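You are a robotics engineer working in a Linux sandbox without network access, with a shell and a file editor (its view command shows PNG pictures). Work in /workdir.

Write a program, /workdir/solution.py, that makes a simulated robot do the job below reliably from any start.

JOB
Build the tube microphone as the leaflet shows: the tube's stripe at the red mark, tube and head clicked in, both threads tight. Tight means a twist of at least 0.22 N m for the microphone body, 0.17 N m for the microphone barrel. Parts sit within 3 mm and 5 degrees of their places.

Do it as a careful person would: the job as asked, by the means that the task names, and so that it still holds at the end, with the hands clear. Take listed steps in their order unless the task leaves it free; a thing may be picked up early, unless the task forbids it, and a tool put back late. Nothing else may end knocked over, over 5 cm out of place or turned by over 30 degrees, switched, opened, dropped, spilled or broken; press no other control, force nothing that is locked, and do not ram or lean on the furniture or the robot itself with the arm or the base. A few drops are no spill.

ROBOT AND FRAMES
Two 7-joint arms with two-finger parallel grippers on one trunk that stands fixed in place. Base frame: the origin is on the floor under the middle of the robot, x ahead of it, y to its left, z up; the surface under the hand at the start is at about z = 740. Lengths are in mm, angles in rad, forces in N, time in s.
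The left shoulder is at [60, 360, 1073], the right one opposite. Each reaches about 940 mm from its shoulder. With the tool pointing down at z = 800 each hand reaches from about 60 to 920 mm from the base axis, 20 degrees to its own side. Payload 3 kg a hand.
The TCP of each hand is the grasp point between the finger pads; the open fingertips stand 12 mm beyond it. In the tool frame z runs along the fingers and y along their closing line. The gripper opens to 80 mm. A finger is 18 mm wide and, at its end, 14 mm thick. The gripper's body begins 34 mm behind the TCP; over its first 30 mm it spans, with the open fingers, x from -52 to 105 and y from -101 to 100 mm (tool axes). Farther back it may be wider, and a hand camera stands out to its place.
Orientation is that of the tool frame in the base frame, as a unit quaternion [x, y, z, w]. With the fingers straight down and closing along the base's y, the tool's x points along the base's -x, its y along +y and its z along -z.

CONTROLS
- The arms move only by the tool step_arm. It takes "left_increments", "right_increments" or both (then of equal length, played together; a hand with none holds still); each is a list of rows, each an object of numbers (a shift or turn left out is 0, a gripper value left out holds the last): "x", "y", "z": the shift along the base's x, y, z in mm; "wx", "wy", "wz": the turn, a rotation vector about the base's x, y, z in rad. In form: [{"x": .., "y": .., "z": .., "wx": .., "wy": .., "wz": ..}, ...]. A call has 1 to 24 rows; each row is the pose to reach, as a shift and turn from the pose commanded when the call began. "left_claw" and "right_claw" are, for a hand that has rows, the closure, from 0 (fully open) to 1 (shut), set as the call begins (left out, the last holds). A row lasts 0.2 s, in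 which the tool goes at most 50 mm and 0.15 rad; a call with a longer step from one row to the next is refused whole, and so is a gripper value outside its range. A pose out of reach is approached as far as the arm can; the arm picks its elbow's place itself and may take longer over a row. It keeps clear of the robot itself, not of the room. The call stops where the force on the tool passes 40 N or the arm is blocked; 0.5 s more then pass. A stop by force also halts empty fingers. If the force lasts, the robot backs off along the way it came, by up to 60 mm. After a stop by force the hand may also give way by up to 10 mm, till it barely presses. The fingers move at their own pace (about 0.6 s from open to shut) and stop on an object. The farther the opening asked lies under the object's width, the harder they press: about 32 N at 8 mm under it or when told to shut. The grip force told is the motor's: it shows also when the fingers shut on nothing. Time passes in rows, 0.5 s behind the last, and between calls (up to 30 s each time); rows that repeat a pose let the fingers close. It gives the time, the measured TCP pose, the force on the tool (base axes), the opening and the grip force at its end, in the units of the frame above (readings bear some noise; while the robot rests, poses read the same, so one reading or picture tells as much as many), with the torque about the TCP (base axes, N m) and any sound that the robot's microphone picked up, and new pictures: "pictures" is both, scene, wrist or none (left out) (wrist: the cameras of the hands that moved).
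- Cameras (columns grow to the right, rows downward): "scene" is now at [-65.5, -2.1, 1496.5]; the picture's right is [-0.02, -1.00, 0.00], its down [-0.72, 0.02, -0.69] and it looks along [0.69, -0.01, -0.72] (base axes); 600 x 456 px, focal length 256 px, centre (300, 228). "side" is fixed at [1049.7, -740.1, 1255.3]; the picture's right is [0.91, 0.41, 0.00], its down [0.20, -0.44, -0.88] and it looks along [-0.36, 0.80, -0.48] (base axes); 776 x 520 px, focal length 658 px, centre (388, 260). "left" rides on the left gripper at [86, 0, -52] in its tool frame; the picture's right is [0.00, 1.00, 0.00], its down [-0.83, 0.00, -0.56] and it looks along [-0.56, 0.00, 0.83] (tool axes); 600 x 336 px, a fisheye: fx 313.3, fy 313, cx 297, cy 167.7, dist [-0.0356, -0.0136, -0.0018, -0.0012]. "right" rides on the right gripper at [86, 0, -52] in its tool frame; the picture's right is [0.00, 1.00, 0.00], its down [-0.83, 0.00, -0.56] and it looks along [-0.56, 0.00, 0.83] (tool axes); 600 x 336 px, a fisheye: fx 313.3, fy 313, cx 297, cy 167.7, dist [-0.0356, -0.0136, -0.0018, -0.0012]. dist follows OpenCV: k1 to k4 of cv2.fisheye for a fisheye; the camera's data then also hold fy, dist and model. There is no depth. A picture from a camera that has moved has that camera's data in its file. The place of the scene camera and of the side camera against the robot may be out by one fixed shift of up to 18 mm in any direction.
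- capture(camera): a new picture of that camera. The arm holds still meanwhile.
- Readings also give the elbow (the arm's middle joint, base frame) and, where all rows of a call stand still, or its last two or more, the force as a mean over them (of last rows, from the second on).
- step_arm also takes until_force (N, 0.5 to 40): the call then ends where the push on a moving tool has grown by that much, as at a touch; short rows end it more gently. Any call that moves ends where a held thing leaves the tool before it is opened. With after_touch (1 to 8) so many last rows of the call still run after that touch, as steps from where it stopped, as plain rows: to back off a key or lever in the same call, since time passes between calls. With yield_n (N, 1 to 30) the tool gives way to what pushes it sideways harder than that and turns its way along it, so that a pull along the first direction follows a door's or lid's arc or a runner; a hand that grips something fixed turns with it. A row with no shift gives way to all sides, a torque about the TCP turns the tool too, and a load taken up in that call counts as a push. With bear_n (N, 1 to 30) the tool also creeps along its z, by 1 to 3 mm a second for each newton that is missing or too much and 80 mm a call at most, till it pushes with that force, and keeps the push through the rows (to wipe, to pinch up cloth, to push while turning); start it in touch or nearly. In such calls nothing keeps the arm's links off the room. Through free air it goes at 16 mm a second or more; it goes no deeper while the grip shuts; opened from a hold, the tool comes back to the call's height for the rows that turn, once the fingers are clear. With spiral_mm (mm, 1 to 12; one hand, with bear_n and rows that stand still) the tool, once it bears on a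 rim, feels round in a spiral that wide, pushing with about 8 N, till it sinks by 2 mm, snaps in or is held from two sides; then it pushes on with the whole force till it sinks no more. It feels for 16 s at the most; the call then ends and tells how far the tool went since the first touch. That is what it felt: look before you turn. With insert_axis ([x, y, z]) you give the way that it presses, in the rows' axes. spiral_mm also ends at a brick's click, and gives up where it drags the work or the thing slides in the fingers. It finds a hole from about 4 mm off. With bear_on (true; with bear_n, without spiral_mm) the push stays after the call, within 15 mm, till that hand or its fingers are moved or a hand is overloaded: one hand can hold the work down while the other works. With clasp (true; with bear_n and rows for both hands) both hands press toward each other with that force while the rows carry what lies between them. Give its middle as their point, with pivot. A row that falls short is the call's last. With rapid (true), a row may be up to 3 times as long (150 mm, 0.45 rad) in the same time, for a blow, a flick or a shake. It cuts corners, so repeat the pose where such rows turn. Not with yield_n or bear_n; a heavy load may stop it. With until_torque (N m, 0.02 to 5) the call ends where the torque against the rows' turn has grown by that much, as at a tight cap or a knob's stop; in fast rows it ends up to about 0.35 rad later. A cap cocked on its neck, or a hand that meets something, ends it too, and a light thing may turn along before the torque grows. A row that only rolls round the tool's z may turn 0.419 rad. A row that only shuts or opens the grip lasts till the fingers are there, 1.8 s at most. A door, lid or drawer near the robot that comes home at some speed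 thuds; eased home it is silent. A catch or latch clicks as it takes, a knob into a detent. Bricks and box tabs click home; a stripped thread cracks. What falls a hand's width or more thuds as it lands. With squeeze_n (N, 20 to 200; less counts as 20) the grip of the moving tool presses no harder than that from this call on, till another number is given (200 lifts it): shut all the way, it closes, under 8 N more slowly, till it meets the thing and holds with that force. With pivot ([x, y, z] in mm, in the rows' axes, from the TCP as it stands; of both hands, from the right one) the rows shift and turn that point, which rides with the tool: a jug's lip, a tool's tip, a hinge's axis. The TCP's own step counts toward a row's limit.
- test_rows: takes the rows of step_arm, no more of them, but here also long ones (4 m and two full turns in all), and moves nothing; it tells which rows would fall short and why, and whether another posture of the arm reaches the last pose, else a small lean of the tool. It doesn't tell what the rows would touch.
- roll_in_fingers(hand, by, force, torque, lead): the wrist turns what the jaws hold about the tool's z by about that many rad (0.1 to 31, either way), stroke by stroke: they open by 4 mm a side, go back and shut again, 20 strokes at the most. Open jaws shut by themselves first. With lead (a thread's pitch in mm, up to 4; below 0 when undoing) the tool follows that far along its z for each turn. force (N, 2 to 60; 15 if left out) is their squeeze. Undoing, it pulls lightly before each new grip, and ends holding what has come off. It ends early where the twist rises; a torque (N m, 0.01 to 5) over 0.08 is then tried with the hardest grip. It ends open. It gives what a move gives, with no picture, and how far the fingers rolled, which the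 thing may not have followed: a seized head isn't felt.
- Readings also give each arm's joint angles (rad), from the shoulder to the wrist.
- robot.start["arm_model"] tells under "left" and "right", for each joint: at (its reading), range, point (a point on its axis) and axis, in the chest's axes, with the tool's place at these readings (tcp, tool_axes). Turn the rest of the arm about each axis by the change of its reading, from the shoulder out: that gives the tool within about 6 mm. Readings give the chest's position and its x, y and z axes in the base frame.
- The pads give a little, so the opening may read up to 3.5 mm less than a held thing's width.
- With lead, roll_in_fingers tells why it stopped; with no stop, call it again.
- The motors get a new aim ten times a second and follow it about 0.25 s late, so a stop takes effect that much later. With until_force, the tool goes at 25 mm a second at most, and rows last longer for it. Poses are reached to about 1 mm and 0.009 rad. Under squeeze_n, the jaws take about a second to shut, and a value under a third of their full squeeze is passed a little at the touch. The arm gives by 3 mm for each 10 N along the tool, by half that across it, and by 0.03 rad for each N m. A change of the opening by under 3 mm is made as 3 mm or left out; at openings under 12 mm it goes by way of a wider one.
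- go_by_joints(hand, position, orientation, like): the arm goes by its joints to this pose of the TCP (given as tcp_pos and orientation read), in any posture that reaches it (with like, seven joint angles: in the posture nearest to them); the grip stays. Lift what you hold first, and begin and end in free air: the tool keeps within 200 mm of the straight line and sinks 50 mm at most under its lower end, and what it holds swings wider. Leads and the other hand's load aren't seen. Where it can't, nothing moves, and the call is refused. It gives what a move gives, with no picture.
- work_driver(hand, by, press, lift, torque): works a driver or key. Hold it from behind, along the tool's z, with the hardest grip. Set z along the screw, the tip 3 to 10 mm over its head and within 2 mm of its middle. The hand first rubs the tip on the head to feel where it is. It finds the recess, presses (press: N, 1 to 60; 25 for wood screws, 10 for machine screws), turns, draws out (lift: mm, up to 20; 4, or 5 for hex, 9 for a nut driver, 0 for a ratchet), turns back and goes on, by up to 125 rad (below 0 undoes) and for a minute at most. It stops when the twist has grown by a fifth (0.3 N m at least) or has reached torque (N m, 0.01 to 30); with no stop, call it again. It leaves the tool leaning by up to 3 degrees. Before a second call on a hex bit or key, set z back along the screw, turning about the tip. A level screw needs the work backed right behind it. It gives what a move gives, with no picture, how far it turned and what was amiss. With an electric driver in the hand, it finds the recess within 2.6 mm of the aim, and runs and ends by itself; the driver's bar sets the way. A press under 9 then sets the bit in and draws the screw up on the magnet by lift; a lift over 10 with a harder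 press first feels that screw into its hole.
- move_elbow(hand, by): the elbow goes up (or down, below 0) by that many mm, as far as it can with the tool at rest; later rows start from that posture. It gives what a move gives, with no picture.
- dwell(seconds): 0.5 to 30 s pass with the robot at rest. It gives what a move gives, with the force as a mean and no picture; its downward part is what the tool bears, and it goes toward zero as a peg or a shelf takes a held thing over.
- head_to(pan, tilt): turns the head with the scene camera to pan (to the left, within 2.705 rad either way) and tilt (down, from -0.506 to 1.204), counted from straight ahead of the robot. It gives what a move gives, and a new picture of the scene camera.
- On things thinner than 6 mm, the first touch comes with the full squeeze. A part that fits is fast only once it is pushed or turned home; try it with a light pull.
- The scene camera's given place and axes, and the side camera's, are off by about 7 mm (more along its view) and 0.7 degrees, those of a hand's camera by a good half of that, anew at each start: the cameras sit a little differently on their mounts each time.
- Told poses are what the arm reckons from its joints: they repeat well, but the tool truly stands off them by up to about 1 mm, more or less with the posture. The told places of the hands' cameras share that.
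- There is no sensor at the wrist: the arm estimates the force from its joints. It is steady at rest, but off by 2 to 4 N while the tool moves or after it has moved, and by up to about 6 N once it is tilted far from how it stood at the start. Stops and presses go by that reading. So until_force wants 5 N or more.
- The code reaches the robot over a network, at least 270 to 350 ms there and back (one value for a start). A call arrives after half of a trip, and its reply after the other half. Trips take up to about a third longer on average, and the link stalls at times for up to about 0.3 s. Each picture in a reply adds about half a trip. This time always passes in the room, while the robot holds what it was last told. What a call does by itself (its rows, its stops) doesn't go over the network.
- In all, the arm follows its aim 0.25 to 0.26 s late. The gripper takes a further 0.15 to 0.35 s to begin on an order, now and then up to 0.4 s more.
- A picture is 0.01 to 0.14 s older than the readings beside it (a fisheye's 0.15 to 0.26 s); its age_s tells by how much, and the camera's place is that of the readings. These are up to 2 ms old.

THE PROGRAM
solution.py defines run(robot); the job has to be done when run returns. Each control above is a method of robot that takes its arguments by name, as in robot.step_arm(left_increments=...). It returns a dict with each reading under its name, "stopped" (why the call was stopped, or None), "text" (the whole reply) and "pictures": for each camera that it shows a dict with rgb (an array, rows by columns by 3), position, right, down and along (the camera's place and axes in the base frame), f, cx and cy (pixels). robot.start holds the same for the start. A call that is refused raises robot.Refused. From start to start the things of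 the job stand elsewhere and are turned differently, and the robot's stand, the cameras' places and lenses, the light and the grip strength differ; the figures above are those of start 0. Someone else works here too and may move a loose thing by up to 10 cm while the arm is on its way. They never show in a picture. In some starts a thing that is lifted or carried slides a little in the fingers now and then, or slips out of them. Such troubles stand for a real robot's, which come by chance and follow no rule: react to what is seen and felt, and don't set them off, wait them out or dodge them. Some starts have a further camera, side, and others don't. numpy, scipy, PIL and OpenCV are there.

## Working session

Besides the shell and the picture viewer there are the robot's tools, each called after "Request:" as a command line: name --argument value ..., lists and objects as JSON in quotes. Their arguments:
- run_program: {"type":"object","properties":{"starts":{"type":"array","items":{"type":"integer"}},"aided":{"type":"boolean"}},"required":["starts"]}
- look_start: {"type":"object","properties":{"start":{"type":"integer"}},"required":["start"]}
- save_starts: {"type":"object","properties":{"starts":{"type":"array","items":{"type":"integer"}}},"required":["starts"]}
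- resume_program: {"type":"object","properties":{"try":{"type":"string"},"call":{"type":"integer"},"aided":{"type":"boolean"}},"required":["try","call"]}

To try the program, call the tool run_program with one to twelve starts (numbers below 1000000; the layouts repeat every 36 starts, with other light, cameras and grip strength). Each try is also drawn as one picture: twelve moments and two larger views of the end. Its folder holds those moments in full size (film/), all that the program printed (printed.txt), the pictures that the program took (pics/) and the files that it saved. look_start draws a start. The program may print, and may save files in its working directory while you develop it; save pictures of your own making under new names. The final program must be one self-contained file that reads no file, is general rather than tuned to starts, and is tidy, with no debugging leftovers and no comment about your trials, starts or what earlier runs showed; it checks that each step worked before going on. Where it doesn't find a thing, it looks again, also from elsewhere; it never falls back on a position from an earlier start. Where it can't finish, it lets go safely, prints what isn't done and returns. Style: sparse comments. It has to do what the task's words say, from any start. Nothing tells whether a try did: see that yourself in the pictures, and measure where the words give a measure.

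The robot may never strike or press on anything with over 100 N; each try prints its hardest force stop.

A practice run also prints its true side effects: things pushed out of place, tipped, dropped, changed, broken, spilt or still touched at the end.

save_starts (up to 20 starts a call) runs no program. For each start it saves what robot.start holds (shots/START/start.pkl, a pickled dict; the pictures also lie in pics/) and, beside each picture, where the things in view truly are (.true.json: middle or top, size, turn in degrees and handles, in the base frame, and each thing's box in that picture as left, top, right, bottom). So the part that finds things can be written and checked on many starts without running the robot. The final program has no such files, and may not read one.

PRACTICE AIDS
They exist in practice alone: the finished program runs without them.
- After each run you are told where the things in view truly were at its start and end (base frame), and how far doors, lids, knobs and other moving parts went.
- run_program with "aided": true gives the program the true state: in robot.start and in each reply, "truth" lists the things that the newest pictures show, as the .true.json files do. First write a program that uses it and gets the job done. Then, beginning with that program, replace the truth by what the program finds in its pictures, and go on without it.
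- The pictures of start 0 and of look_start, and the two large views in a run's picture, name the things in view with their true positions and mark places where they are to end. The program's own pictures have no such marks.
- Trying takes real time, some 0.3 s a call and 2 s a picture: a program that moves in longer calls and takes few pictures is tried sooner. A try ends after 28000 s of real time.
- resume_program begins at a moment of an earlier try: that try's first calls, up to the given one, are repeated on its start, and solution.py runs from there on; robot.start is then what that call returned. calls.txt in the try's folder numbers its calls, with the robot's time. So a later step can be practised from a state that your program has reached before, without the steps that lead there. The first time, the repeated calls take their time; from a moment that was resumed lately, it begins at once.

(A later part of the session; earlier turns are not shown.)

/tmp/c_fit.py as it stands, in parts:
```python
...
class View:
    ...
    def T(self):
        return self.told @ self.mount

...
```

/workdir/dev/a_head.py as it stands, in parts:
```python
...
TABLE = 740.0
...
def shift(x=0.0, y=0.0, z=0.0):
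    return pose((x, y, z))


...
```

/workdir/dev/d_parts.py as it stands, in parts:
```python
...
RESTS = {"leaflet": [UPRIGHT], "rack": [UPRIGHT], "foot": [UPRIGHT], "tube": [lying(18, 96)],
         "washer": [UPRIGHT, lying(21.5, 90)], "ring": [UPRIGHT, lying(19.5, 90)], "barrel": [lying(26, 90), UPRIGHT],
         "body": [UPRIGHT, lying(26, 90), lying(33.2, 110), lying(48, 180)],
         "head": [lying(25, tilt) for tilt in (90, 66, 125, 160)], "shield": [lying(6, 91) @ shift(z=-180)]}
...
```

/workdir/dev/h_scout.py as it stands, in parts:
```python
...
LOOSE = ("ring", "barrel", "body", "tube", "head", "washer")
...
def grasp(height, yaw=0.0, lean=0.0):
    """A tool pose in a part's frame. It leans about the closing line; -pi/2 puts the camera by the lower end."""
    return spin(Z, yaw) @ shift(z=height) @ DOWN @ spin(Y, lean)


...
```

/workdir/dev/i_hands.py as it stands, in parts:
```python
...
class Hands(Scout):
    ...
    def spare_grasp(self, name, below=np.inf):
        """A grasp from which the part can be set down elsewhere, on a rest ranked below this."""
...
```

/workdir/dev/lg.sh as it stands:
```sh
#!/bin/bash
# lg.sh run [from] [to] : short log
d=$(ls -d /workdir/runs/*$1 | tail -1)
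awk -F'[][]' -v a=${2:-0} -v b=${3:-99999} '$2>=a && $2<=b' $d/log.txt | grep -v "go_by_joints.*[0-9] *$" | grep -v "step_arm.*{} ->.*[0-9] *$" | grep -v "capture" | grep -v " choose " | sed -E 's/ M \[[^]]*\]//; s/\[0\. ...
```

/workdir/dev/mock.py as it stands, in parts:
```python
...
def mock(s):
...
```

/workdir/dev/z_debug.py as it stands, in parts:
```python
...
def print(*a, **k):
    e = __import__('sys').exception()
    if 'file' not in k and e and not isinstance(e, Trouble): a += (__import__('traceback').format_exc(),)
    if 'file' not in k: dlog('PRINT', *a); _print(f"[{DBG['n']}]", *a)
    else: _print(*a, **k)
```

```bash
cd /workdir; ls -d runs/*start377 runs/*start285 runs/*start309 runs/*start298; for d in $(ls -d runs/*start377); do echo $d; cat $d/printed.txt | head; done; cat dev/g_rig.py
```

```text
runs/043_start285
runs/044_start285
runs/046_start298
runs/047_start309
runs/064_start377
runs/065_start377
runs/071_start285
runs/071_start298
runs/071_start309
runs/071_start377
runs/072_start285
runs/072_start298
runs/072_start309
runs/072_start377
runs/064_start377
Trouble with the washer: the washer doesn't go on.
Trouble with the washer: the washer doesn't go on.
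Trouble with the body: the body doesn't get tight.
Trouble with the body: the foot isn't where it was.
Trouble with the head: the head isn't where it was.
The microphone is built.
runs/065_start377
[111] Trouble with the tube: the tube isn't where it was.
[394] The microphone is built.
[394] calls 394 real 956
runs/071_start377
[29] calls 29 real 274 Traceback (most recent call last):
  File "solution.py", line 2245, in run
    try: action()
         ~~~~~~^^
  File "solution.py", line 2093, in build
    self.persist("foot", self.place_foot, 4)
    ~~~~~~~~~~~~^^^^^^^^^^^^^^^^^^^^^^^^^^^^
  File "solution.py", line 2212, in _dpersist
    checkpoint(self, name); r = _persist(self, name, *a); dlog('DONE', name, r, TR(name)); return r
    ~~~~~~~~~~^^^^^^^^^^^^
runs/072_start377
[38] Trouble with the washer: no hand can take the washer.
[82] Trouble with the washer: no hand can take the washer.
[123] Trouble with the washer: no hand can take the washer.
[206] Trouble with the washer: no hand can take the washer.
[244] Trouble with the washer: no hand can take the washer.
[285] Trouble with the washer: no hand can take the washer.
[323] Trouble with the washer: no hand can take the washer.
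[360] Trouble with the washer: no hand can take the washer.
[360] Stopped: the washer couldn't be put in place.
[363] Not fitted: washer, body, tube, ring, barrel, head, shield.

# ---------------------------------------------------------------- planning and moving

TRUNK = Box((-300, 150), (-460, 460), (0, 1150))
SELF = (ARM_BALLS[:, 0] == 4) & (ARM_BALLS[:, 3] < -50)
LET_SLIP = "left the tool"  # a move also ends with these words when the part has only stirred in the fingers


class Rig:
    """The robot with what it knows of the table."""

    def __init__(self, robot):
        self.robot, self.reading = robot, dict(robot.start)
        self.arms = {hand: Arm(hand, robot.start) for hand in HANDS}
        self.mounts = {hand: np.eye(4) for hand in HANDS}
        self.bias = {hand: np.zeros(3) for hand in HANDS}
        self.at = {hand: self.told(hand) for hand in HANDS}
        self.ahead = {hand: self.camera_ahead(hand) for hand in HANDS}
        self.casts = dict.fromkeys(HANDS)
        self.things, self.built, self.fences = {}, ["foot"], []
        self.held = {}  # hand: (part, its pose in the tool frame)
        self.widths, self.snapped = {}, False
        self.caution = 1.0  # share of the usual berth that the arms keep
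        self.random, self.whim = np.random.default_rng(0), 0.0  # whim makes a second try differ from the first

    def call(self, control, **arguments):
        try:
            reply = getattr(self.robot, control)(**arguments)
        except self.robot.Refused as refusal:
            raise Refusal(f"{control} was refused: {refusal}") from None
        self.reading.update(reply)
        sounds = re.findall("snap|pop", " ".join(re.findall("heard:.*", reply["text"])))
        self.snapped = sounds[-1] == "snap" if sounds else self.snapped
        return reply

    def told(self, hand):
        axes = Rotation.from_quat(self.reading[f"{hand}_orientation"]).as_matrix()
        return pose(self.reading[f"{hand}_tcp_pos"] + self.bias[hand], axes)

    def joints(self, hand):
        return np.array(self.reading[f"{hand}_joint angles"])

    def opening(self, hand):
        return self.reading[f"{hand}_grip_width"]

    def camera_ahead(self, hand):
        """How far along its view a hand's camera is told to stand from its usual place. Under a millimetre is noise."""
        place = put(inv(self.at[hand]), self.reading["pictures"][hand]["position"])
        ahead = (place[2] - CAMERA[2, 3]) / CAMERA[2, 2]
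        return ahead * (abs(ahead) > 1)

    def look(self, hand):
        picture = self.call("capture", camera=hand)["pictures"][hand]
        position = picture["position"] - self.ahead[hand] * np.array(picture["along"])
        view = View({**picture, "position": position}, self.mounts[hand])
        self.at[hand] = view.tool = view.told @ inv(CAMERA)
        self.bias[hand] = view.tool[:3, 3] - self.reading[f"{hand}_tcp_pos"]
        view.hand, view.opening, view.cast = hand, self.opening(hand), self.casts[hand]
        view.blockers = [(view.tool, hand_solid(view.opening))]
        return view

    def clearance(self, hand, Q, opening, load=None, floor=TABLE, skip=(), partner=None):
        """Least distance of the arm, the hand and its load from everything else, for each posture."""
        in_hand = hand_balls(opening)
        n, palm, fingers = np.cumsum([len(ARM_BALLS), len(PALM_BALLS), 2 * len(FINGER)])
        if load:
            name, grip = load
            in_hand = np.vstack([in_hand, np.c_[put(grip, BULK[name][:, :3]), BULK[name][:, 3]]])
        centres, radii = self.arms[hand].balls(Q, in_hand)
        radii[n:palm] += 2
        room = centres[..., 2] - radii - floor
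        room[:, palm:] += 1
        room[:, fingers:] += 10
        radii[:n] *= 0.85 + 0.15 * self.caution

        other, things = OTHER[hand], dict(self.things)
        if other in self.held and other not in skip:
            things[self.held[other][0]] = self.at[other] @ self.held[other][1]
        for name, T in things.items():
            if name not in skip:
                near = np.linalg.norm(centres - T[:3, 3], axis=-1) - radii < EXTENT[name] + 30
                found = SHAPES[name].distance(put(inv(T), centres[near])) - self.caution * SLACK.get(name, 0)
                room[near] = np.minimum(room[near], found - np.broadcast_to(radii, near.shape)[near])
        for box in self.fences:
            room = np.minimum(room, box.distance(centres) - radii)

        if other not in skip:
            others, sizes = self.arms[other].balls(self.joints(other) if partner is None else partner, OUTER_BALLS)
            for centre, size in zip(others[0], sizes):
                if (abs(centre - centres[:, :n]).max(-1) < 330).any():
                    room = np.minimum(room, np.linalg.norm(centres - centre, axis=-1) - radii - size)
        room[:, 9:] = np.minimum(room[:, 9:], TRUNK.distance(centres[:, 9:]) - radii[9:])
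        for k in np.flatnonzero(SELF):
            own = np.linalg.norm(centres[:, n:] - centres[:, k, None], axis=-1) - radii[n:] - radii[k]
            room[:, n:] = np.minimum(room[:, n:], own)
        return room.min(1)

    def plan(self, hand, paths, opening, load=None, from_here=False, **options):
        """Rates straight-line paths of the tool, and gives the best posture to begin each in."""
        arm, paths = self.arms[hand], np.array(paths)
        first, index = arm.postures(paths[:, 0])
        if from_here:
            first, index = np.tile(self.joints(hand), (len(paths), 1)), np.arange(len(paths))
        Q, ease, room = first, np.full(len(first), 0.4), np.full(len(first), 20.0)
        for k in range(paths.shape[1]):
            if len(Q):
                Q, reached = arm.solve(paths[index, k], Q, 8)
                ease = np.minimum(ease, arm.ease(Q))
                keep = reached & (ease > 0.03 + 0.03 * self.caution)
                if keep.any():
                    room[keep] = np.minimum(room[keep], self.clearance(hand, Q[keep], opening, load, **options))
                keep &= room > 0
                first, index, Q, ease, room = (a[keep] for a in (first, index, Q, ease, room))
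        merit = (np.sqrt(ease / 0.4) + np.sqrt(room / 20) - 0.1 * abs(first[:, 4])
                 - 0.03 * abs(first - self.joints(hand)).max(1) + self.random.uniform(0, self.whim, len(first)))
        scores, postures = np.full(len(paths), -np.inf), np.zeros((len(paths), 7))
        order = np.argsort(merit)
        scores[index[order]], postures[index[order]] = merit[order], first[order]
        return scores, postures

    def lifts(self, hand, q, room):
        """Postures higher and higher over q, that keep off things and off the end of the arm's reach."""
        arm, chain = self.arms[hand], [q]
        ways = np.vstack([(0, 0, 50), circle(20, 45, 15)[0], circle(45, 35, 35)[0]])
        while len(chain) < 12 and arm.tool(chain[-1])[2, 3] < 1130:
            q = chain[-1]
            straight, _ = arm.solve(np.array([moved(arm.tool(q), way) for way in ways]), [q] * len(ways), 10)
            higher = self.best_lift(arm, q, straight, room)
            if higher is None:  # near a singular posture, a straight lift swings the whole arm
                higher = self.best_lift(arm, q, self.random.normal(q, 0.07, (200, 7)), room)
            if higher is None:
                break
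            chain.append(higher)
        return chain

    @staticmethod
    def best_lift(arm, q, Q, room):
        rise = arm.frames(Q)[:, 7, 2, 3] - arm.tool(q)[2, 3]
        least = np.min([room(Q + share * (q - Q)) for share in (0, 0.25, 0.5, 0.75)], axis=0)
        good = (rise > 15) & (arm.ease(Q) > 0.03) & (least > min(room(q)[0] - 2, 3))
        return Q[good][np.argmax(np.minimum(room(Q[good]), 22) + 0.2 * rise[good])] if good.any() else None

    def bypasses(self, arm, a, b):
        """Postures beside and above the middle of the way from a to b."""
        middle, ends = (a + b) / 2, arm.frames([a, b])[:, 7, :3, 3]
        offsets = np.vstack([circle(radius, height, 90)[0] for radius in (70, 150, 230) for height in (0, 70, 140)])
        goals = np.array([pose(ends.mean(0) + offset, arm.tool(middle)[:3, :3]) for offset in offsets])
        Q, reached = arm.solve(goals, [middle] * len(goals), 12)
        return Q[reached & (arm.ease(Q) > 0.05)]

    def crossings(self, hand, ups, downs):
        """Ways from a posture in ups to one in downs, the low and short ones first. Loads also go round things."""
        arm, ways = self.arms[hand], [(i, [], j) for i, j in np.ndindex(len(ups), len(downs))]
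        for lifted in (1, 3) if hand in self.held else ():
            i, j = min(lifted, len(ups) - 1), min(lifted, len(downs) - 1)
            ways += [(i, [via], j) for via in self.bypasses(arm, ups[i], downs[j])]
        strays = np.clip(self.random.normal((ups[-1] + downs[-1]) / 2, 0.5, (200, 7)), arm.low + 0.1, arm.high - 0.1)

        def effort(way):
            places = arm.frames([*ups[:way[0] + 1], *way[1], *downs[way[2]::-1]])[:, 7, :3, 3]
            return places[:, 2].max() + 0.2 * np.linalg.norm(np.diff(places, axis=0), axis=1).sum()

        yield from sorted(ways, key=effort)
        yield from sorted(((len(ups) - 1, [via], len(downs) - 1) for via in strays), key=effort)

    def route(self, hand, goal):
        """Postures that lead to the goal clear of everything, as low as may be."""
        arm = self.arms[hand]
        room = lambda Q: self.clearance(hand, Q, self.opening(hand), self.held.get(hand), TABLE + 30)
        free = lambda a, b: room(line(a, b, 0.03)).min() > min(room([a, b]).min() - 2, 15)
        ups, downs = (self.lifts(hand, end, room) for end in (self.joints(hand), goal))
        for i, vias, j in self.crossings(hand, ups, downs):
            crossing = [ups[i], *vias, downs[j]]
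            if (room(crossing) > [8, *[20] * len(vias), 8]).all() and all(map(free, crossing, crossing[1:])):
                break
        else:
            raise Trouble(f"there is no clear way for the {hand} arm")
        stops = [*ups[:i], *crossing, *downs[:j][::-1]]
        for k in range(len(stops) - 2, 0, -1):
            if between(*np.diff([arm.tool(q)[:3, 3] for q in stops[k - 1:k + 2]], axis=0) + 1e-6) < 0.1 and free(*stops[k - 1:k + 2:2]):
                del stops[k]
        return stops[1:]

    def slack(self, hand):
        return self.reading[f"{hand}_finger_force"] < 0.5

    def check_grip(self):
        for hand in self.held:
            if self.slack(hand) or self.opening(hand) < self.widths[hand] - 4:
                raise Trouble(f"the {self.held.pop(hand)[0]} has slipped out of the fingers")

    def hop(self, hand, q, splits=2):
        T = self.arms[hand].tool(q)
        try:
            stopped = self.call("go_by_joints", hand=hand, position=T[:3, 3].tolist(), like=q.tolist(),
                                orientation=Rotation.from_matrix(T[:3, :3]).as_quat().tolist())["stopped"]
        except Refusal:
            if not splits:
                return self.glide(hand, T)
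            self.hop(hand, (self.joints(hand) + q) / 2, splits - 1)
            return self.hop(hand, q, splits - 1)
        self.at[hand] = self.told(hand)
        self.check_grip()
        if splits and LET_SLIP in str(stopped):
            self.hop(hand, q, splits - 1)
        elif stopped:
            raise Trouble(stopped)

    def swing(self, hand, goal):
        """Moves the joints evenly to a posture."""
        hops = int(np.ceil((abs(goal - self.joints(hand)) / ([0.9] * 6 + [2.5]) - 0.01).max()))
        for q in np.linspace(self.joints(hand), goal, hops + 1)[1:]:
            self.hop(hand, q)

    def travel(self, hand, goal):
        for stop in self.route(hand, goal):
            self.swing(hand, stop)

    def go(self, hand, paths, costs=0.0, **options):
        """Travels to the beginning of the best of these paths, and tells which it is."""
        scores, postures = self.plan(hand, paths, self.opening(hand), self.held.get(hand), **options)
        best = np.argmax(scores - costs)
        if scores[best] == -np.inf:
            raise Trouble(f"the {hand} arm can't get there")
        self.travel(hand, postures[best])
        return best

    def step(self, hand, goal, speed=120, rest=0, **options):
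        """One straight move of the tool. Tells why it was stopped, if it was."""
        for _ in range(3):
            here = self.at[hand]
            way = np.r_[goal[:3, 3] - here[:3, 3], rotvec(goal[:3, :3] @ here[:3, :3].T)]
            count = max(np.linalg.norm(way[:3]) / (0.2 * speed), np.linalg.norm(way[3:]) / 0.12, 1)
            count = min(int(np.ceil(count)), 24 - rest)
            rows = [dict(zip(("x", "y", "z", "wx", "wy", "wz"), (way * min(1, (k + 1) / count)).tolist()))
                    for k in range(count + rest)]
            stopped = self.call("step_arm", **{f"{hand}_increments": rows}, **options)["stopped"]
            self.at[hand] = self.told(hand) if stopped or "bear_n" in options else goal
            self.check_grip()
            if LET_SLIP not in str(stopped):
                break
        return stopped

    def glide(self, hand, goal, speed=120):
        """Moves the tool in a straight line through free air."""
        for _ in range(3):
            stopped = self.step(hand, goal, speed)
            if stopped:
                raise Trouble(stopped)
            if gap(self.told(hand), goal) < 3:
                return
            self.at[hand] = self.told(hand)
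        raise Trouble(f"the {hand} arm fell short")

    def jaws(self, hand, opening, squeeze=200):
        claw = {f"{hand}_claw": float(np.clip(1 - opening / 80, 0, 1))}
        for _ in range(4 if abs(self.opening(hand) - opening) > 1 else 0):  # a stop by force undoes the order
            if not self.step(hand, self.at[hand], rest=2, squeeze_n=squeeze, **claw):
                break

    def park(self, hand):
        side = self.arms[hand].side
        spot = shift(400, 520 * side, 1130)
        if gap(self.at[hand], spot) > 20:
            self.go(hand, [[spot @ spin(Z, side * yaw) @ DOWN] for yaw in (0.4, -1.2, -2.4)])
```

```bash
cd /workdir; cat dev/f_arm.py; cat dev/Tfar.py; cat dev/dv.py | head -60
```

```text
# ---------------------------------------------------------------- the arms

LINKS = np.array([(0, 0, 0), (0, 0, 0), (0, 0, 316), (82.5, 0, 0), (-82.5, 0, 384), (0, 0, 0), (-88, 0, 107)])
CAMERA = pose((86.3, 0, -51.3), turn(Y * -0.597) @ turn(Z * np.pi / 2))
DOWN = spin(Y, np.pi)
STRETCH = 0.55  # the elbow is straight a little under this angle

# Balls (link, x, y, z, radius) that cover the right arm with room to spare; the left one is its mirror image.
ARM_BALLS = np.array([
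    (2, 0, 0, -150, 80), (2, 30, 0, -50, 85), (3, 0, 35, 0, 78), (3, 0, -35, 0, 78), (3, -82, 0, 85, 78),
    (4, 0, 0, -230, 74), (4, 0, 45, -170, 68), (4, 0, 80, -115, 55), (4, 0, 80, -60, 58), (4, 0, 75, 0, 68),
    (5, 0, 0, 0, 64), (5, -44, 0, 0, 60), (5, -88, 0, -45, 56), (5, -88, 0, 0, 56), (5, -88, 0, 45, 55),
    (6, 0, 0, -28, 54), (6, 0, 62, -26, 40), (6, 0, -62, -26, 40)])


def lattice(xs, ys, zs, radius):
    return np.array([(x, y, z, radius) for x in xs for y in ys for z in zs], float)


PALM_BALLS = np.vstack([
    lattice((-20, 0, 20), np.linspace(-94, 94, 11), (-42,), 9),
    lattice((-14, 14), np.linspace(-86, 86, 7), (-64, -88), 19),
    lattice((-47,), (-13, 13), (-41, -67), 6),
    lattice((80, 96), (-9, 9), (-52, -72), 10), lattice((55,), (0,), (-80,), 12)])
OUTER_BALLS = np.vstack([lattice((0,), np.linspace(-80, 80, 5), (-66,), 32), [(88, 0, -64, 24), (-32, 0, -56, 22)]])
FINGER = np.vstack([lattice((-6, 6), (3, 11), (9, -3), 3), lattice((-4, 4), (14,), (-15,), 7),
                    lattice((-4, 4), (19,), (-27,), 8)])


def hand_balls(opening):
    finger = FINGER + (0, opening / 2, 0, 0)
    return np.vstack([PALM_BALLS, finger, finger * (1, -1, 1, 1)])


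def hand_solid(opening):
    half = opening / 2
    fingers = [Box((-11, 11), sorted((s * (half - 1), s * (half + thick))), zs)
               for s in (-1, 1) for thick, zs in ((16, (-12, 14)), (28, (-36, -10)))]
    return Group(Box((-30, 30), (-102, 102), (-100, -34)), *fingers)


class Arm:
    """Kinematics, for many postures at once."""

    def __init__(self, name, start):
        model = start["arm_model"][name]
        self.name, self.side = name, 1 if name == "left" else -1
        self.shoulder = np.add(start["chest position"], model["point"][0])
        self.low, self.high = np.array(model["range"]).T
        self.low[3], self.middle = STRETCH, (self.low[6] + self.high[6]) / 2
        self.axes = np.array([-self.side * Z, Y] * 3 + [-self.side * Z])

    def frames(self, Q):
        """The frames of the seven links and of the tool."""
        Q = np.reshape(Q, (-1, 7))
        steps = np.tile(np.eye(4), (len(Q), 8, 1, 1))
        steps[:, :7, :3, :3] = turn((Q[..., None] * self.axes).reshape(-1, 3)).reshape(-1, 7, 3, 3)
        steps[:, :, :3, 3] = np.vstack([self.shoulder, LINKS[1:], 100 * Z])
        for k in range(1, 8):
            steps[:, k] = steps[:, k - 1] @ steps[:, k]
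        return steps

    def tool(self, q):
        return self.frames(q)[0, 7]

    def solve(self, goals, Q, rounds):
        """Moves the postures to the goals by least joint motion, as the robot does. Also tells which got there."""
        Q = np.array(Q, float).reshape(-1, 7)
        goals = np.broadcast_to(goals, (len(Q), 4, 4))
        todo = np.arange(len(Q))
        for _ in range(rounds + 1):
            F = self.frames(Q[todo])
            tip = F[:, 7, :3, 3]
            error = np.c_[(goals[todo, :3, 3] - tip) / 300, rotvec(goals[todo, :3, :3] @ F[:, 7, :3, :3].mT)]
            off = np.linalg.norm(error, axis=1) > 1e-3
            todo, F, tip, error = todo[off], F[off], tip[off], error[off]
            if not len(todo):
                break
            axes = np.einsum("nkij,kj->nki", F[:, :7, :3, :3], self.axes)
            JT = np.concatenate([np.cross(axes, tip[:, None] - F[:, :7, :3, 3]) / 300, axes], 2)
            step = (JT @ np.linalg.solve(JT.mT @ JT + 3e-4 * np.eye(6), error[..., None]))[..., 0]
            Q[todo] += step / np.maximum(1, abs(step).max(1, keepdims=True) / 0.5)
            Q[:, :6] = np.clip(Q[:, :6], self.low[:6], self.high[:6])
        reached = np.ones(len(Q), bool)
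        reached[todo] = False
        return Q, reached

    def postures(self, goals):
        """Postures with the elbow up, out and in that reach the goals, and the goal that each reaches."""
        swings = np.array([0.0, 0.6, 1.1, 1.5, -0.5, -0.9])
        offset = goals[:, :3, 3] - 207 * goals[:, :3, 2] - self.shoulder
        near = np.flatnonzero(np.linalg.norm(offset, axis=1) < 810)
        index, swing = np.repeat(near, len(swings)), np.tile(swings, len(near))
        if not len(index):
            return np.zeros((0, 7)), index
        Q = np.tile([0, 0.4, 0, 2.0, 0, 0.9, 0], (len(index), 1))
        Q[:, 0] = -self.side * bearing(offset[index].T) - 0.75 * swing
        Q[:, 1:6] += np.c_[0.6 * swing ** 2, swing, 0 * swing, -swing, 0.3 * swing ** 2]
        twist = self.frames(Q)[:, 7, :3, :3].mT @ goals[index, :3, :3]
        Q[:, 6] = -self.side * np.arctan2(twist[:, 1, 0] - twist[:, 0, 1], twist[:, 0, 0] + twist[:, 1, 1])
        Q, reached = self.solve(goals[index], Q, 20)
        Q[:, 6] = self.middle + wrap(Q[:, 6] - self.middle)
        return Q[reached], index[reached]

    def ease(self, Q):
        return np.minimum(Q - self.low, self.high - Q).min(-1)

    def balls(self, Q, in_hand):
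        """Centres and radii of the arm's balls, followed by the ones given in the tool frame."""
        F = self.frames(Q)
        link = F[:, ARM_BALLS[:, 0].astype(int)]
        local = ARM_BALLS[:, 1:4] * (1, -self.side, 1)
        arm = np.einsum("nkij,kj->nki", link[..., :3, :3], local) + link[..., :3, 3]
        hand = in_hand[:, :3] @ F[:, 7, :3, :3].mT + F[:, 7, None, :3, 3]
        return np.concatenate([arm, hand], 1), np.r_[ARM_BALLS[:, 4], in_hand[:, 3]]

import sys; ARGS=sys.argv[1:]; sys.argv=sys.argv[:1]
exec(open('/workdir/dev/mock.py').read().split("if __name__=='__main__':\n  for s in map")[0])
j=mock(10)
print({n:T[:3,3].round() for n,T in j.things.items()})
def reach(name,rest,y,drop=()):
    kept=dict(j.things)
    for n in (*drop,'foot',*LOOSE): j.things.pop(n,None)
    best=None
    for x in range(832,1000,4):
        j.things[name]=shift(x,y,TABLE)@rest
        c=j.spare_grasp(name)
        if c: best=x,c.hand,round(float(np.arccos(-(j.things[name]@c.grasp.pose)[2,2])),2),c.posture[3].round(2)
        elif best and x>best[0]+16: break
    j.things=kept
    return best
j.caution=0
for name in ('washer',):
    for y in (17,-100,150):
        print(name,y,reach(name,UPRIGHT,y),reach(name,UPRIGHT,y,('leaflet',)),flush=True)
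import sys,glob,pickle,json,os
sys.path.insert(0,'/workdir/dev')
from mont import *
from truth import truth,start
for _f in sorted(glob.glob('/workdir/dev/[a-y]_*.py')): exec(compile(open(_f).read(),_f,'exec'))
np.set_printoptions(precision=2,suppress=True,linewidth=170)
def draw(v,things,s=3,box=None,gamma=0.6,others=()):
    im=(255*(v.picture['rgb'][...,::-1]/255)**gamma).astype('uint8')
    uvs=[v.project(put(T,visible_outline(v,sh,T,others)[0])) for T,sh in things]
    if box is None: x0,y0,x1,y1=0,0,*v.size
    elif isinstance(box,int):
        c=v.project(things[0][0][:3,3]) if not len(uvs[0]) else (uvs[0].min(0)+uvs[0].max(0))/2
        x0=int(np.clip(c[0]-box/2,0,v.size[0]-box)); y0=int(np.clip(c[1]-box/2,0,v.size[1]-box)); x1,y1=x0+box,y0+box
    else: x0,y0,x1,y1=box
    im=cv2.resize(im[y0:y1,x0:x1],None,fx=s,fy=s,interpolation=cv2.INTER_CUBIC)
    for uv in uvs:
        for u in uv: cv2.circle(im,tuple(int(k) for k in ((u-(x0,y0)+.5)*s-.5)*16),12,(0,255,255),-1,cv2.LINE_AA,4)
    return im
from scipy.optimize import minimize
d2r=np.radians
def survey_views(start_no):
    f=sorted(glob.glob(f'/workdir/runs/*start{start_no}/survey.pkl'))[-1]
    V={'left':[],'right':[],'scene':[]}
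    for h,p,o in pickle.load(open(f,'rb')):
        v=View(p); v.hand=h
        if h!='scene': v.tool=v.told@inv(CAMERA); v.blockers=[(v.tool,hand_solid(o))]; v.opening=o
        V[h].append(v)
    return V
def tpose(t,dyaw=0): return shift(t['centre'][0],t['centre'][1],740)@spin(Z,d2r(t['yaw']+dyaw))
def edge_score(shape,T,views,w=0.6):
    s=[]
    for v in views:
        p,n=visible_outline(v,shape,T)
        if len(p):
            uv=v.project(put(T,p)); s.append(np.sqrt(np.minimum(contrast(sample(v.logs,uv+w*n)-sample(v.logs,uv-w*n)),0.3)))
    return np.concatenate(s).mean() if s else 0
def tune(make,params,items,span=2.0,rounds=2,keys=None):
    """items: [[T,views,freedom]]"""
    params=dict(params)
    for r in range(rounds):
        for k in keys or params:
            xs=params[k]+np.linspace(-span,span,13)
            sc=np.array([np.mean([edge_score(make(**{**params,k:x}),T,vs) for T,vs,_ in items]) for x in xs])
            i=int(np.clip(sc.argmax(),1,11)); den=sc[i-1]+sc[i+1]-2*sc[i]
            params[k]=round(float(xs[i]+np.clip((sc[i-1]-sc[i+1])/(2*den-1e-12),-1,1)*(xs[1]-xs[0])),2)
        for it in items: it[0]=fit(make(**params),it[0],it[1],it[2])[0]
        span*=0.5
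    return params
def triang(obs):
    """obs: [(view,(u,v))]"""
    from scipy.optimize import least_squares
    r=least_squares(lambda p:np.concatenate([v.project(p)-uv for v,uv in obs]),obs[0][0].eye+200*obs[0][0].T[:3,2]); return r.x,abs(r.fun).max()
NAMES={'foot':'microphone foot','washer':'shock washer','ring':'tube damper ring','body':'microphone body','tube':'microphone tube','barrel':'microphone barrel','head':'capsule head','shield':'pop shield','leaflet':'leaflet'}
FLAT=[20,20,1e-3,1e-5,1e-5,1]
def close_views(s):
    f=sorted(glob.glob(f'/workdir/runs/*start{s}/close.pkl'))[-1]; out=[]
    for n,h,p,o,t in pickle.load(open(f,'rb')):
        v=View(p); v.hand=h; v.tool=v.told@inv(CAMERA); v.blockers=[(v.tool,hand_solid(o))]; v.opening=o; v.part={b:a for a,b in NAMES.items()}[n]; v.t=t; out.append(v)
    return out
def lie(x,y,z,heading,tilt): return shift(x,y,z)@spin(Z,heading)@spin(Y,tilt)
```

```bash
cd /workdir/dev; W=180 ./lg.sh 072_start298 45 220 | grep -v " fit " | head -70; echo ------; W=180 ./lg.sh 072_start391 70 190 | grep -v " fit " | head -70
```

```text
[45] t108 step_arm right [ 9.42 5.44 -22.51 0. 0. 0. ] {'until_force': 12} -> [843.8 -32.7 757.5] F [-0.2 0.3 1.5] w 58.9 0.1 
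[46] t110 step_arm right {'right_claw': 0.61} -> [843.8 -32.9 757.5] F [0.4 0.2 2. ] w 40.6 34.6 
[52] t121 step_arm right {'right_claw': 0.0} -> [817.5 -19.9 839.1] F [-1.6 -0.7 0.1] w 79.7 0.1 
[53] t123 dwell right {'seconds': 2} -> [817.5 -19.9 839.1] F [-1.6 -0.6 0.1] w 79.7 0.0 
[53] PRINT Trouble with the washer: TEST DROP of the washer.
[82] best washer q 0.59 [ 762.68 -163.37 761.68] hd -27 tilt 90
[88] spot tube True [673.76 179.93 757.55] hd -165 tilt 96
[88] confirm tube True [673.76 179.93 757.55] hd -165 tilt 96 TRUE tube [655.0, 174.0, 756.0] yaw -103.0 tilt 96 z [732.0, 779.0]
[94] spot washer True [ 762.89 -162.79 761.84] hd -28 tilt 90
[94] confirm washer True [ 762.89 -162.79 761.84] hd -28 tilt 90 TRUE washer [769.0, -166.0, 762.0] yaw -118.0 tilt 90 z [732.0, 792.0]
[95] t218 step_arm right {'right_claw': 1.0} -> [ 762.8 -163.7 871.6] F [ 0.4 -0.4 0.1] w 0.0 27.4 
[98] t229 step_arm right [ 0.76 -2.65 -29.87 0. 0. 0. ] {'until_force': 8} -> [ 738.5 -205. 757.9] F [1.3 0. 1.9] w 0.0 27.1 
[99] t233 step_arm right [30. 51.96 0. 0. 0. 0. ] {'until_force': 10} -> [ 768.1 -153. 758.6] F [-0.4 -1.5 2.7] w 0.0 28.4 
[101] t237 step_arm right {'right_claw': 0.0} -> [ 766.3 -146.3 837.1] F [0.6 0.5 0.9] w 79.7 0.0 
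[102] spot washer True [ 785.44 -117.96 762.45] hd -28 tilt 90
[102] push_clear washer 
[102] PRINT Trouble with the washer: no hand can take the washer.
[138] best tube q 0.46 [674.82 180.16 757.69] hd -164 tilt 96
[138] spot tube True [674.64 180.14 757.33] hd -164 tilt 96
[138] confirm tube True [674.64 180.14 757.33] hd -164 tilt 96 TRUE tube [655.0, 174.0, 756.0] yaw -103.0 tilt 96 z [732.0, 779.0]
[144] spot washer True [ 785.39 -118.67 761.82] hd -28 tilt 90
[144] confirm washer True [ 785.39 -118.67 761.82] hd -28 tilt 90 TRUE washer [791.0, -121.0, 761.0] yaw -118.0 tilt 90 z [740.0, 783.0]
[145] t332 step_arm right {'right_claw': 1.0} -> [ 785.2 -117.4 871.9] F [ 1.1 -1. 1.3] w 0.0 27.8 
[148] t340 step_arm right [ -0.17 0.58 -29.99 0. 0. 0. ] {'until_force': 8} -> [ 748.7 -140.9 756. ] F [2.2 1.3 1.6] w 0.0 28.1 
[149] t341 step_arm right [57.96 15.53 0. 0. 0. 0. ] {'until_force': 10} -> [ 757.5 -138. 757.3] F [ 0.2 -0.7 2.9] w 0.0 28.0 stopped in row 4 (right hand): felt; 
[151] t345 step_arm right {'right_claw': 0.0} -> [ 757.1 -139.7 836.8] F [ 1. 1.4 -0.2] w 79.8 0.0 
[152] spot washer True [ 785.69 -117.97 761.83] hd -28 tilt 90
[152] push_clear washer 
[152] PRINT Trouble with the washer: no hand can take the washer.
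[180] foot_course [677.39 0.11 740. ] hd 128 tilt 0 -> []
[212] best tube q 0.43 [675.29 179.73 757.87] hd -166 tilt 96
[212] spot tube True [675.27 179.75 757.2 ] hd -166 tilt 96
[212] confirm tube True [675.27 179.75 757.2 ] hd -166 tilt 96 TRUE tube [655.0, 174.0, 756.0] yaw -103.0 tilt 96 z [732.0, 779.0]
[217] spot washer True [ 786.09 -117.27 761.74] hd -28 tilt 90
[217] confirm washer True [ 786.09 -117.27 761.74] hd -28 tilt 90 TRUE washer [792.0, -120.0, 761.0] yaw -118.0 tilt 90 z [740.0, 783.0]
[217] PRINT Trouble with the washer: no hand can take the washer.
------
[75] t159 step_arm left {'left_claw': 0.0} -> [731.6 142.7 845. ] F [ 1.5 -1.3 0.8] w 79.9 0.0 
[76] t162 dwell right {'seconds': 2} -> [ 400.5 -519.7 1130.1] F [-0.9 -0.5 0.9] w 57.5 0.0 
[76] PRINT Trouble with the body: TEST DROP of the body.
[100] best ring q 0.33 [731.48 277.09 740. ] hd 0 tilt 0
[100] best ring q 0.16 [575.68 48.95 774.13] hd 107 tilt 92
[100] best body q 0.54 [739.49 226.06 788. ] hd -142 tilt 180
[103] spot tube True [579.47 204.07 757.5 ] hd -1 tilt 96
[103] confirm tube True [579.47 204.07 757.5 ] hd -1 tilt 96 TRUE tube [600.0, 203.0, 756.0] yaw 61.0 tilt 96 z [732.0, 779.0]
[108] best body q 0.38 [739.43 225.49 788. ] hd 155 tilt 180
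[108] spot body True [739.44 225.45 788. ] hd -176 tilt 180
[108] confirm body True [739.44 225.45 788. ] hd -176 tilt 180 TRUE body [738.0, 225.0, 764.0] yaw 112.0 tilt 180 z [740.0, 788.0]
[109] t241 step_arm left {'left_claw': 0.15} -> [739.9 226.4 874. ] F [-0.3 0.5 -0.5] w 67.7 0.1 
[114] spot body True [739.56 225.56 788. ] hd -125 tilt 180
[117] best body q 0.33 [739.62 226.12 788. ] hd -128 tilt 180
[117] spot body True [739.6 226.01 788. ] hd -127 tilt 180
[121] t260 step_arm left [ 7.31 12.67 -20.27 0. 0. 0. ] {'until_force': 12} -> [738.3 224.7 781.9] F [ 0.6 -0.3 1. ] w 67.7 0.0 
[122] t261 step_arm left {'left_claw': 0.5} -> [738.3 224.7 782.1] F [ 0.2 -0.7 0.9] w 51.7 30.7 
[124] check_load left body at [ 0.27 -0.32 6.46] z [ 0.59 -0. 0.81] TRUE body [739.0, 225.0, 789.0] yaw 112.0 tilt 180 z [765.0, 813.0]
[129] t277 step_arm left [ -0.8 0.84 -68.04 0. -0. -0. ] {'until_force': 6} -> [772.9 -5. 767.3] F [ 2.2 -0.4 1.7] w 51.7 31.0 stopped in row 19 (left hand): felt; 
[130] t278 step_arm left {'left_claw': 0.15} -> [772.9 -5. 767.3] F [ 1.9 -0.2 2. ] w 67.7 0.0 
[131] put_down left 
[135] t289 step_arm right {'right_claw': 0.3} -> [ 399.8 -519.9 1129.7] F [-0.6 -0.2 0.4] w 57.5 0.1 
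[138] spot body True [764.6 -2.99 766.22] hd -60 tilt 90
[141] spot body True [764.13 -3.1 765.95] hd -60 tilt 90
[145] t303 step_arm right [ 2.33 8.49 -23.4 0. 0. 0. ] {'until_force': 12} -> [784.2 -40.3 768.6] F [-2. 0.3 0.8] w 57.5 0.1 
[146] t305 step_arm right {'right_claw': 0.65} -> [784.4 -39.8 768.8] F [-1.2 0.1 0. ] w 37.7 28.9 
[148] check_load right body at [ 1.49 -1.44 44.9 ] z [ 0.97 -0. -0.25] TRUE body [775.0, -22.0, 791.0] yaw -149.0 tilt 89 z [754.0, 828.0]
[149] t310 go_by_joints right {} -> [783.7 -39.4 843.9] F [1.2 0.6 0.6] w 28.2 0.0 stopped (right hand): the held thing left the tool; 
[149] PRINT Trouble with the body: the body has slipped out of the fingers.
[177] best body q 0.43 [966.33 69.79 766.89] hd -66 tilt 90
[177] best body q 0.20 [569.84 11.44 799.37] hd 85 tilt 171
[182] spot tube True [580.34 203. 757.39] hd -0 tilt 96
[182] confirm tube True [580.34 203. 757.39] hd -0 tilt 96 TRUE tube [600.0, 203.0, 756.0] yaw 61.0 tilt 96 z [732.0, 779.0]
[182] best body q 0.17 [ 698.41 -296.55 788. ] hd 161 tilt 180
[182] best body q 0.20 [569.84 11.44 799.37] hd 85 tilt 171
[182] confirm body False [966.33 69.79 766.89] hd -66 tilt 90 TRUE body [975.0, 47.0, 766.0] yaw -153.0 tilt 90 z [730.0, 802.0]
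[187] sight_work [572.1 37.59 739.86] hd -87 tilt 0 TRUE foot [572.0, 37.0, 762.0] yaw -87.0 tilt 0 z [740.0, 785.0]
[187] stands_at body inf TRUE body [975.0, 47.0, 766.0] yaw -153.0 tilt 90 z [730.0, 802.0]
[187] PRINT Trouble with the body: no hand can take the body.
```

```bash
cd /workdir/dev; cat mock.py; cat all.sh; cat ED.py; ls /workdir/runs/072_start377
```

```text
"""mock.py starts... : runs the whole flow kinematically with perfect sight"""
exec(open('/workdir/dev/off.py').read().split("if __name__")[0]); exec(open('/workdir/dev/top.py').read())
import traceback
class Mock(Builder):
    def call(self,control,**k):
        self.ncalls+=1; g=self.reading; stopped=None
        hand=k.get('hand') or ('left' if 'left_increments' in k else 'right'); arm=self.arms[hand]; q=self.joints(hand)
        if control=='go_by_joints': q=np.array(k['like'])
        elif control=='step_arm':
            T=arm.tool(q)
            for r in k[hand+'_increments']:
                G=pose(T[:3,3]+[r['x'],r['y'],r['z']],turn([r['wx'],r['wy'],r['wz']])@T[:3,:3])
                Q,ok=arm.solve(G,q,20)
                if not ok[0] or arm.ease(Q)[0]<-0.01 : self.notes.append(f'short {sys._getframe(2).f_code.co_name}/{sys._getframe(3).f_code.co_name}'); break
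                q=Q[0]
            if hand+'_claw' in k:
                want=80*(1-k[hand+'_claw']); fr=sys._getframe(3)
                g[hand+'_grip_width']=fr.f_locals['width']-1.5 if fr.f_code.co_name=='close_in' else want; g[hand+'_finger_force']=30*(fr.f_code.co_name=='close_in')
            if 'until_force' in k and k['until_force']>20: self.snapped=True
        elif control=='roll_in_fingers': stopped='twist'
        T=arm.tool(q); g[hand+'_joint angles']=q; g[hand+'_tcp_pos']=T[:3,3]; g[hand+'_orientation']=Rotation.from_matrix(T[:3,:3]).as_quat()
        return dict(stopped=stopped,text='')
    def look(self,hand):
        class V: tool=self.at[hand]
        return V
    def sight(self,hand,name):
        T=self.things[name]
        if name=='foot': self.things[name]=shift(*T[:2,3],TABLE)@spin(Z,bearing(T[:,0]))
        return True
    def check_load(self,hand): return self.look(hand)
    def sight_work(self,*a,**k):
        if k.get('doubt') and NOISE:
            stud=k['pivot'][0,3]<0; P=shift(*k['pivot'][:2,3])
            self.things['foot']=self.things['foot']@P@shift(*RNG.normal(0,(2.5,1.5)))@spin(Z,RNG.normal(0,.1 if stud else .015))@inv(P)
    def watch(self,h):
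        class V: holder=self.at[h]
        return V
    def survey(self):
        for hand in HANDS:
            self.call('go_by_joints',hand=hand,like=self.joints(hand)); self.at[hand]=self.told(hand)
            self.glide(hand, moved(self.at[hand], max(1110 - self.at[hand][2, 3], 0) * Z))
        self.overview(STATIONS[0]); self.confirm('tube',[])
    def overview(self,st):
        self.casts=dict.fromkeys(HANDS,0); return super().overview(st)
    def spot(self,*a): return True
    def find(self,names): pass
    def tighten(self,hand,w): return True
    def inspect(self,hand):
        if gap(*self.at.values())>200: self.face(hand)
        name,grip=self.held[hand]; now=self.joints(hand)[6]
        near,far=sorted(self.roll_range(hand),key=lambda e:abs(e-now))
        if abs(far-near)<5: self.notes.append(f'roll {name} {abs(far-near):.1f}')
        for roll in np.linspace(near,far,9) if name=='tube' else [np.clip(far,now-np.pi/2,now+np.pi/2)]: self.swing(hand,np.r_[self.joints(hand)[:6],roll])
        if name=='tube': self.held[hand]=name,grip@spin(Z,RNG.uniform(0,6.3))
    def find_mark(self,v): pass
    def push_clear(self,n): T=self.things[n]; super().push_clear(n); self.notes.append(f'nudge {n} {(self.things[n]-T)[:2,3].round()}')
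    def hand_over(self,h): self.notes+=['pass shield']*(self.held[h][0]=='shield'); super().hand_over(h)
    def stands_at(self,name,view):
        if sys._getframe(1).f_code.co_name=='on_seat': return np.inf
        self.things[name]=self.seat(name); return 0
    def put_down(self,hand,users=None):
        n=self.held[hand][0]; self.notes.append('fetch '+n); super().put_down(hand,users)
    def drag_foot(self,drag,n): r=super().drag_foot(drag,n); self.notes.append('Bt- Bt+ Bs- Bs+ St- St+ Ss-'.split()[[d is drag for d in DRAGS].index(True)]+f'{n}'+'?'*(not r)); return r
    def foot_course(self):
        t=time.time(); d=self.detours(self.things['foot']); r=super().foot_course(); self.notes.append(f'd{d:.1f}({time.time()-t:.0f}s)'); return r
    def persist(self,name,action,n):
        if os.environ.get('FOOT') and name!='foot': return True
        k={'body':2,'shield':0,'barrel':1}.get(name)
        if os.environ.get('DROP') and k is not None:
            was=self.things.pop(name)[:2,3]
            while True:
                T=shift(*(was+RNG.normal(0,70,2)),TABLE)@spin(Z,RNG.uniform(0,6.3))@RESTS[name][k]
                if self.room(put(T,BULK[name][:,:3])).min()>10: break
            self.things[name]=T; self.notes.append(f'[{name} {T[:2,3].round()} {np.degrees(bearing(T[:,2])):.0f}]')
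        self.caution=1
        try: action(); self.notes+=['daring '+name]*(self.caution<1 and name!='foot')
        except Trouble as e:
            self.notes.append(f'!!{name}: {e}'); cv2.imwrite(f'/tmp/top{self.s:02d}{name}.png',top(self,(),0.4,f'{self.s} {name}'))
            pickle.dump({k:v for k,v in self.__dict__.items() if k not in('robot','arms')},open(f'/tmp/fail{self.s}{name}.pkl','wb'))
            self.held={}
            if name!='foot': self.things[name]=self.seat(name); self.built.append(name)
        return True
def mock(s):
    w=world(s); j=Mock(w.robot); j.things=w.things; j.ncalls=0; j.notes=[]; j.s=s
    for n,p in MISSING.get(s,{}).items(): j.things[n]=p
    if NOISE:
        for n in j.things: j.things[n]=moved(j.things[n],(*RNG.normal(0,1.5,2),0))
    if os.environ.get('MOVE'):
        for n in RNG.choice(['foot',*[n for n in LOOSE if n in j.things]],int(os.environ['MOVE']),replace=False):
            for _ in range(500):
                a=RNG.uniform(0,6.3); d=RNG.uniform(50,100); T=moved(j.things[n],(d*np.cos(a),d*np.sin(a),0)); P=put(T,BULK[n][:,:3])
                if j.room(P,n).min()>15 and P[:,0].max()<960 and P[:,0].min()>380: j.things[n]=T; j.notes.append(f'[{n} {T[:2,3].round()}]'); break
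    return j
def held_in(view,name,grip): return view.holder@grip,1
def seek_held(view,name,holder,grip,f): return holder@grip,1
NOISE=int(os.environ.get('SEED',0))>0
MISSING={}
RNG=np.random.default_rng([int(os.environ.get('SEED',0)),int(sys.argv[1]) if len(sys.argv)>1 else 0])
if __name__=='__main__':
  for s in map(int,sys.argv[1:]):
    t0=time.time(); j=mock(s); j.notes+=['no '+n for n in SEATS if n not in j.things]
    try: j.build(); j.withdraw()
    except Exception: j.notes.append(traceback.format_exc(-3))
    print(f'{s:2d}',round(time.time()-t0),j.ncalls,' | '.join(j.notes),flush=True)
#!/bin/bash
# all.sh script [starts...]
f=$1; shift; L=("$@"); [ ${#L[@]} = 0 ] && L=($(seq 0 35))
printf '%s\n' "${L[@]}" | OMP_NUM_THREADS=1 OPENBLAS_NUM_THREADS=1 xargs -P2 -n2 python3 $f | sort -n -s
def sub(path, old, new):
    s=open(path).read()
    assert s.count(old)==1, (path, old, s.count(old))
    open(path,'w').write(s.replace(old,new))
def span(path, a, b, new):
    s=open(path).read(); i=s.index(a); j=s.index(b,i) if b else len(s)
    open(path,'w').write(s[:i]+new+s[j:])
calls.txt
cp_29_foot.pkl
cp_29_washer.pkl
film
film.png
log.txt
pics
printed.txt
solution.py
views.pkl
```

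```bash
cd /workdir/dev; cat off.py | head -40; cat > Tfar2.py <<'EOF'
import sys; ARGS=sys.argv[1:]; sys.argv=sys.argv[:1]
exec(open('/workdir/dev/mock.py').read().split("if __name__=='__main__':\n  for s in map")[0])
j=mock(377%36)
print({n:T[:3,3].round() for n,T in j.things.items()})
def reach(name,rest,y,drop=()):
    kept=dict(j.things)
    for n in (*drop,'foot',*LOOSE): j.things.pop(n,None)
    best=None
    for x in range(820,1000,6):
        j.things[name]=shift(x,y,TABLE)@rest
        c=j.spare_grasp(name)
        if c: best=x,c.hand,round(float(np.arccos(-(j.things[name]@c.grasp.pose)[2,2])),2),float(c.posture[3].round(2))
        elif x>(best[0] if best else 820)+12: break
    j.things=kept
    return best
j.caution=0
for name in ARGS:
    for y in (-140,-41,30):
        print(name,y,reach(name,RESTS[name][0],y),reach(name,RESTS[name][0],y,('leaflet',)),flush=True)
EOF
export OMP_NUM_THREADS=1; (timeout 500 python3 Tfar2.py washer ring > /tmp/o1.txt &  timeout 500 python3 Tfar2.py body head > /tmp/o2.txt; wait); cat /tmp/o1.txt /tmp/o2.txt
```

```text
exec(open('/workdir/dev/dv.py').read())
import time
class R:
    Refused=Exception
def world(s):
    r=R(); r.start=start(s); j=Hands(r); t=truth(s)
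    for n in('foot','washer','ring','leaflet','body'):
        if NAMES[n] in t: j.things[n]=tpose(t[NAMES[n]])
    j.things['shield']=tpose(t[NAMES['shield']])@shift(z=2); j.things['rack']=j.things['shield']@shift(-62,0,-2)@spin(Z,np.pi)
    for n,mid,dy in(('tube',22,-61),('barrel',52,180),('head',-11,180)):
        k=t[NAMES[n]]; h=pickle.load(open('/workdir/dev/headings.pkl','rb')).get((s,n),d2r(k['yaw']+dy))
        j.things[n]=lie(*k['centre'],h,d2r(k['tilt']))@shift(z=-mid)
    return j
if __name__=='__main__':
  for s in range(int(sys.argv[1]),36,2):
    j=world(s); out=[]; t0=time.time()
    for n in('foot','washer','body','tube','ring','barrel','head','shield'):
        c=j.choose(n,side_grasps(n) if n in SIDE_GRIP else end_grasps(n))
        if not c and n in ROUND:
            c=j.choose(n,any_grasps(n,j.things[n])); k='fetch'
            if not c: c=j.choose(n,any_grasps(n,j.things[n]),8); k='TIGHT'
            out.append(f"{n} {k} w{c.grasp.width} {c.grasp.cost:.2f}" if c else n+' NONE')
        elif not c: out.append(n+' NONE')
        elif n=='shield' and c.grasp.cost>0: out.append(f"{n} {c.grasp.cost:.2f}")
        if n!='foot': del j.things[n]
    if out: print(s,round(time.time()-t0),' | '.join(out),flush=True)
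{'foot': array([643., -24., 740.]), 'washer': array([823., -27., 740.]), 'ring': array([771., 217., 740.]), 'leaflet': array([402., -44., 740.]), 'body': array([ 645., -197.,  740.]), 'shield': array([590., 332., 742.]), 'rack': array([590., 270., 740.]), 'tube': array([653., 157., 758.]), 'barrel': array([ 808., -246.,  766.]), 'head': array([432., 254., 765.])}
washer -140 (910, 'right', 0.8, 1.36) (922, 'right', 0.8, 1.41)
washer -41 (862, 'right', 0.7, 1.51) (892, 'right', 0.8, 1.4)
washer 30 (886, 'left', 0.8, 1.28) (886, 'left', 0.8, 1.41)
ring -140 (910, 'right', 0.8, 1.35) (922, 'right', 0.8, 1.41)
ring -41 (862, 'right', 0.7, 1.51) (892, 'right', 0.8, 1.4)
ring 30 (886, 'left', 0.8, 1.27) (886, 'left', 0.8, 1.41)
{'foot': array([643., -24., 740.]), 'washer': array([823., -27., 740.]), 'ring': array([771., 217., 740.]), 'leaflet': array([402., -44., 740.]), 'body': array([ 645., -197.,  740.]), 'shield': array([590., 332., 742.]), 'rack': array([590., 270., 740.]), 'tube': array([653., 157., 758.]), 'barrel': array([ 808., -246.,  766.]), 'head': array([432., 254., 765.])}
body -140 (916, 'right', 1.12, 1.37) (928, 'right', 1.0, 1.43)
body -41 (874, 'right', 1.0, 1.49) (898, 'right', 1.0, 1.35)
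body 30 (892, 'left', 1.0, 1.37) (892, 'left', 1.0, 1.37)
head -140 (910, 'right', 0.75, 1.28) (922, 'right', 0.75, 1.36)
head -41 (862, 'right', 0.75, 1.34) (892, 'right', 0.78, 1.37)
head 30 (880, 'left', 0.75, 1.29) (886, 'left', 0.75, 1.35)
```

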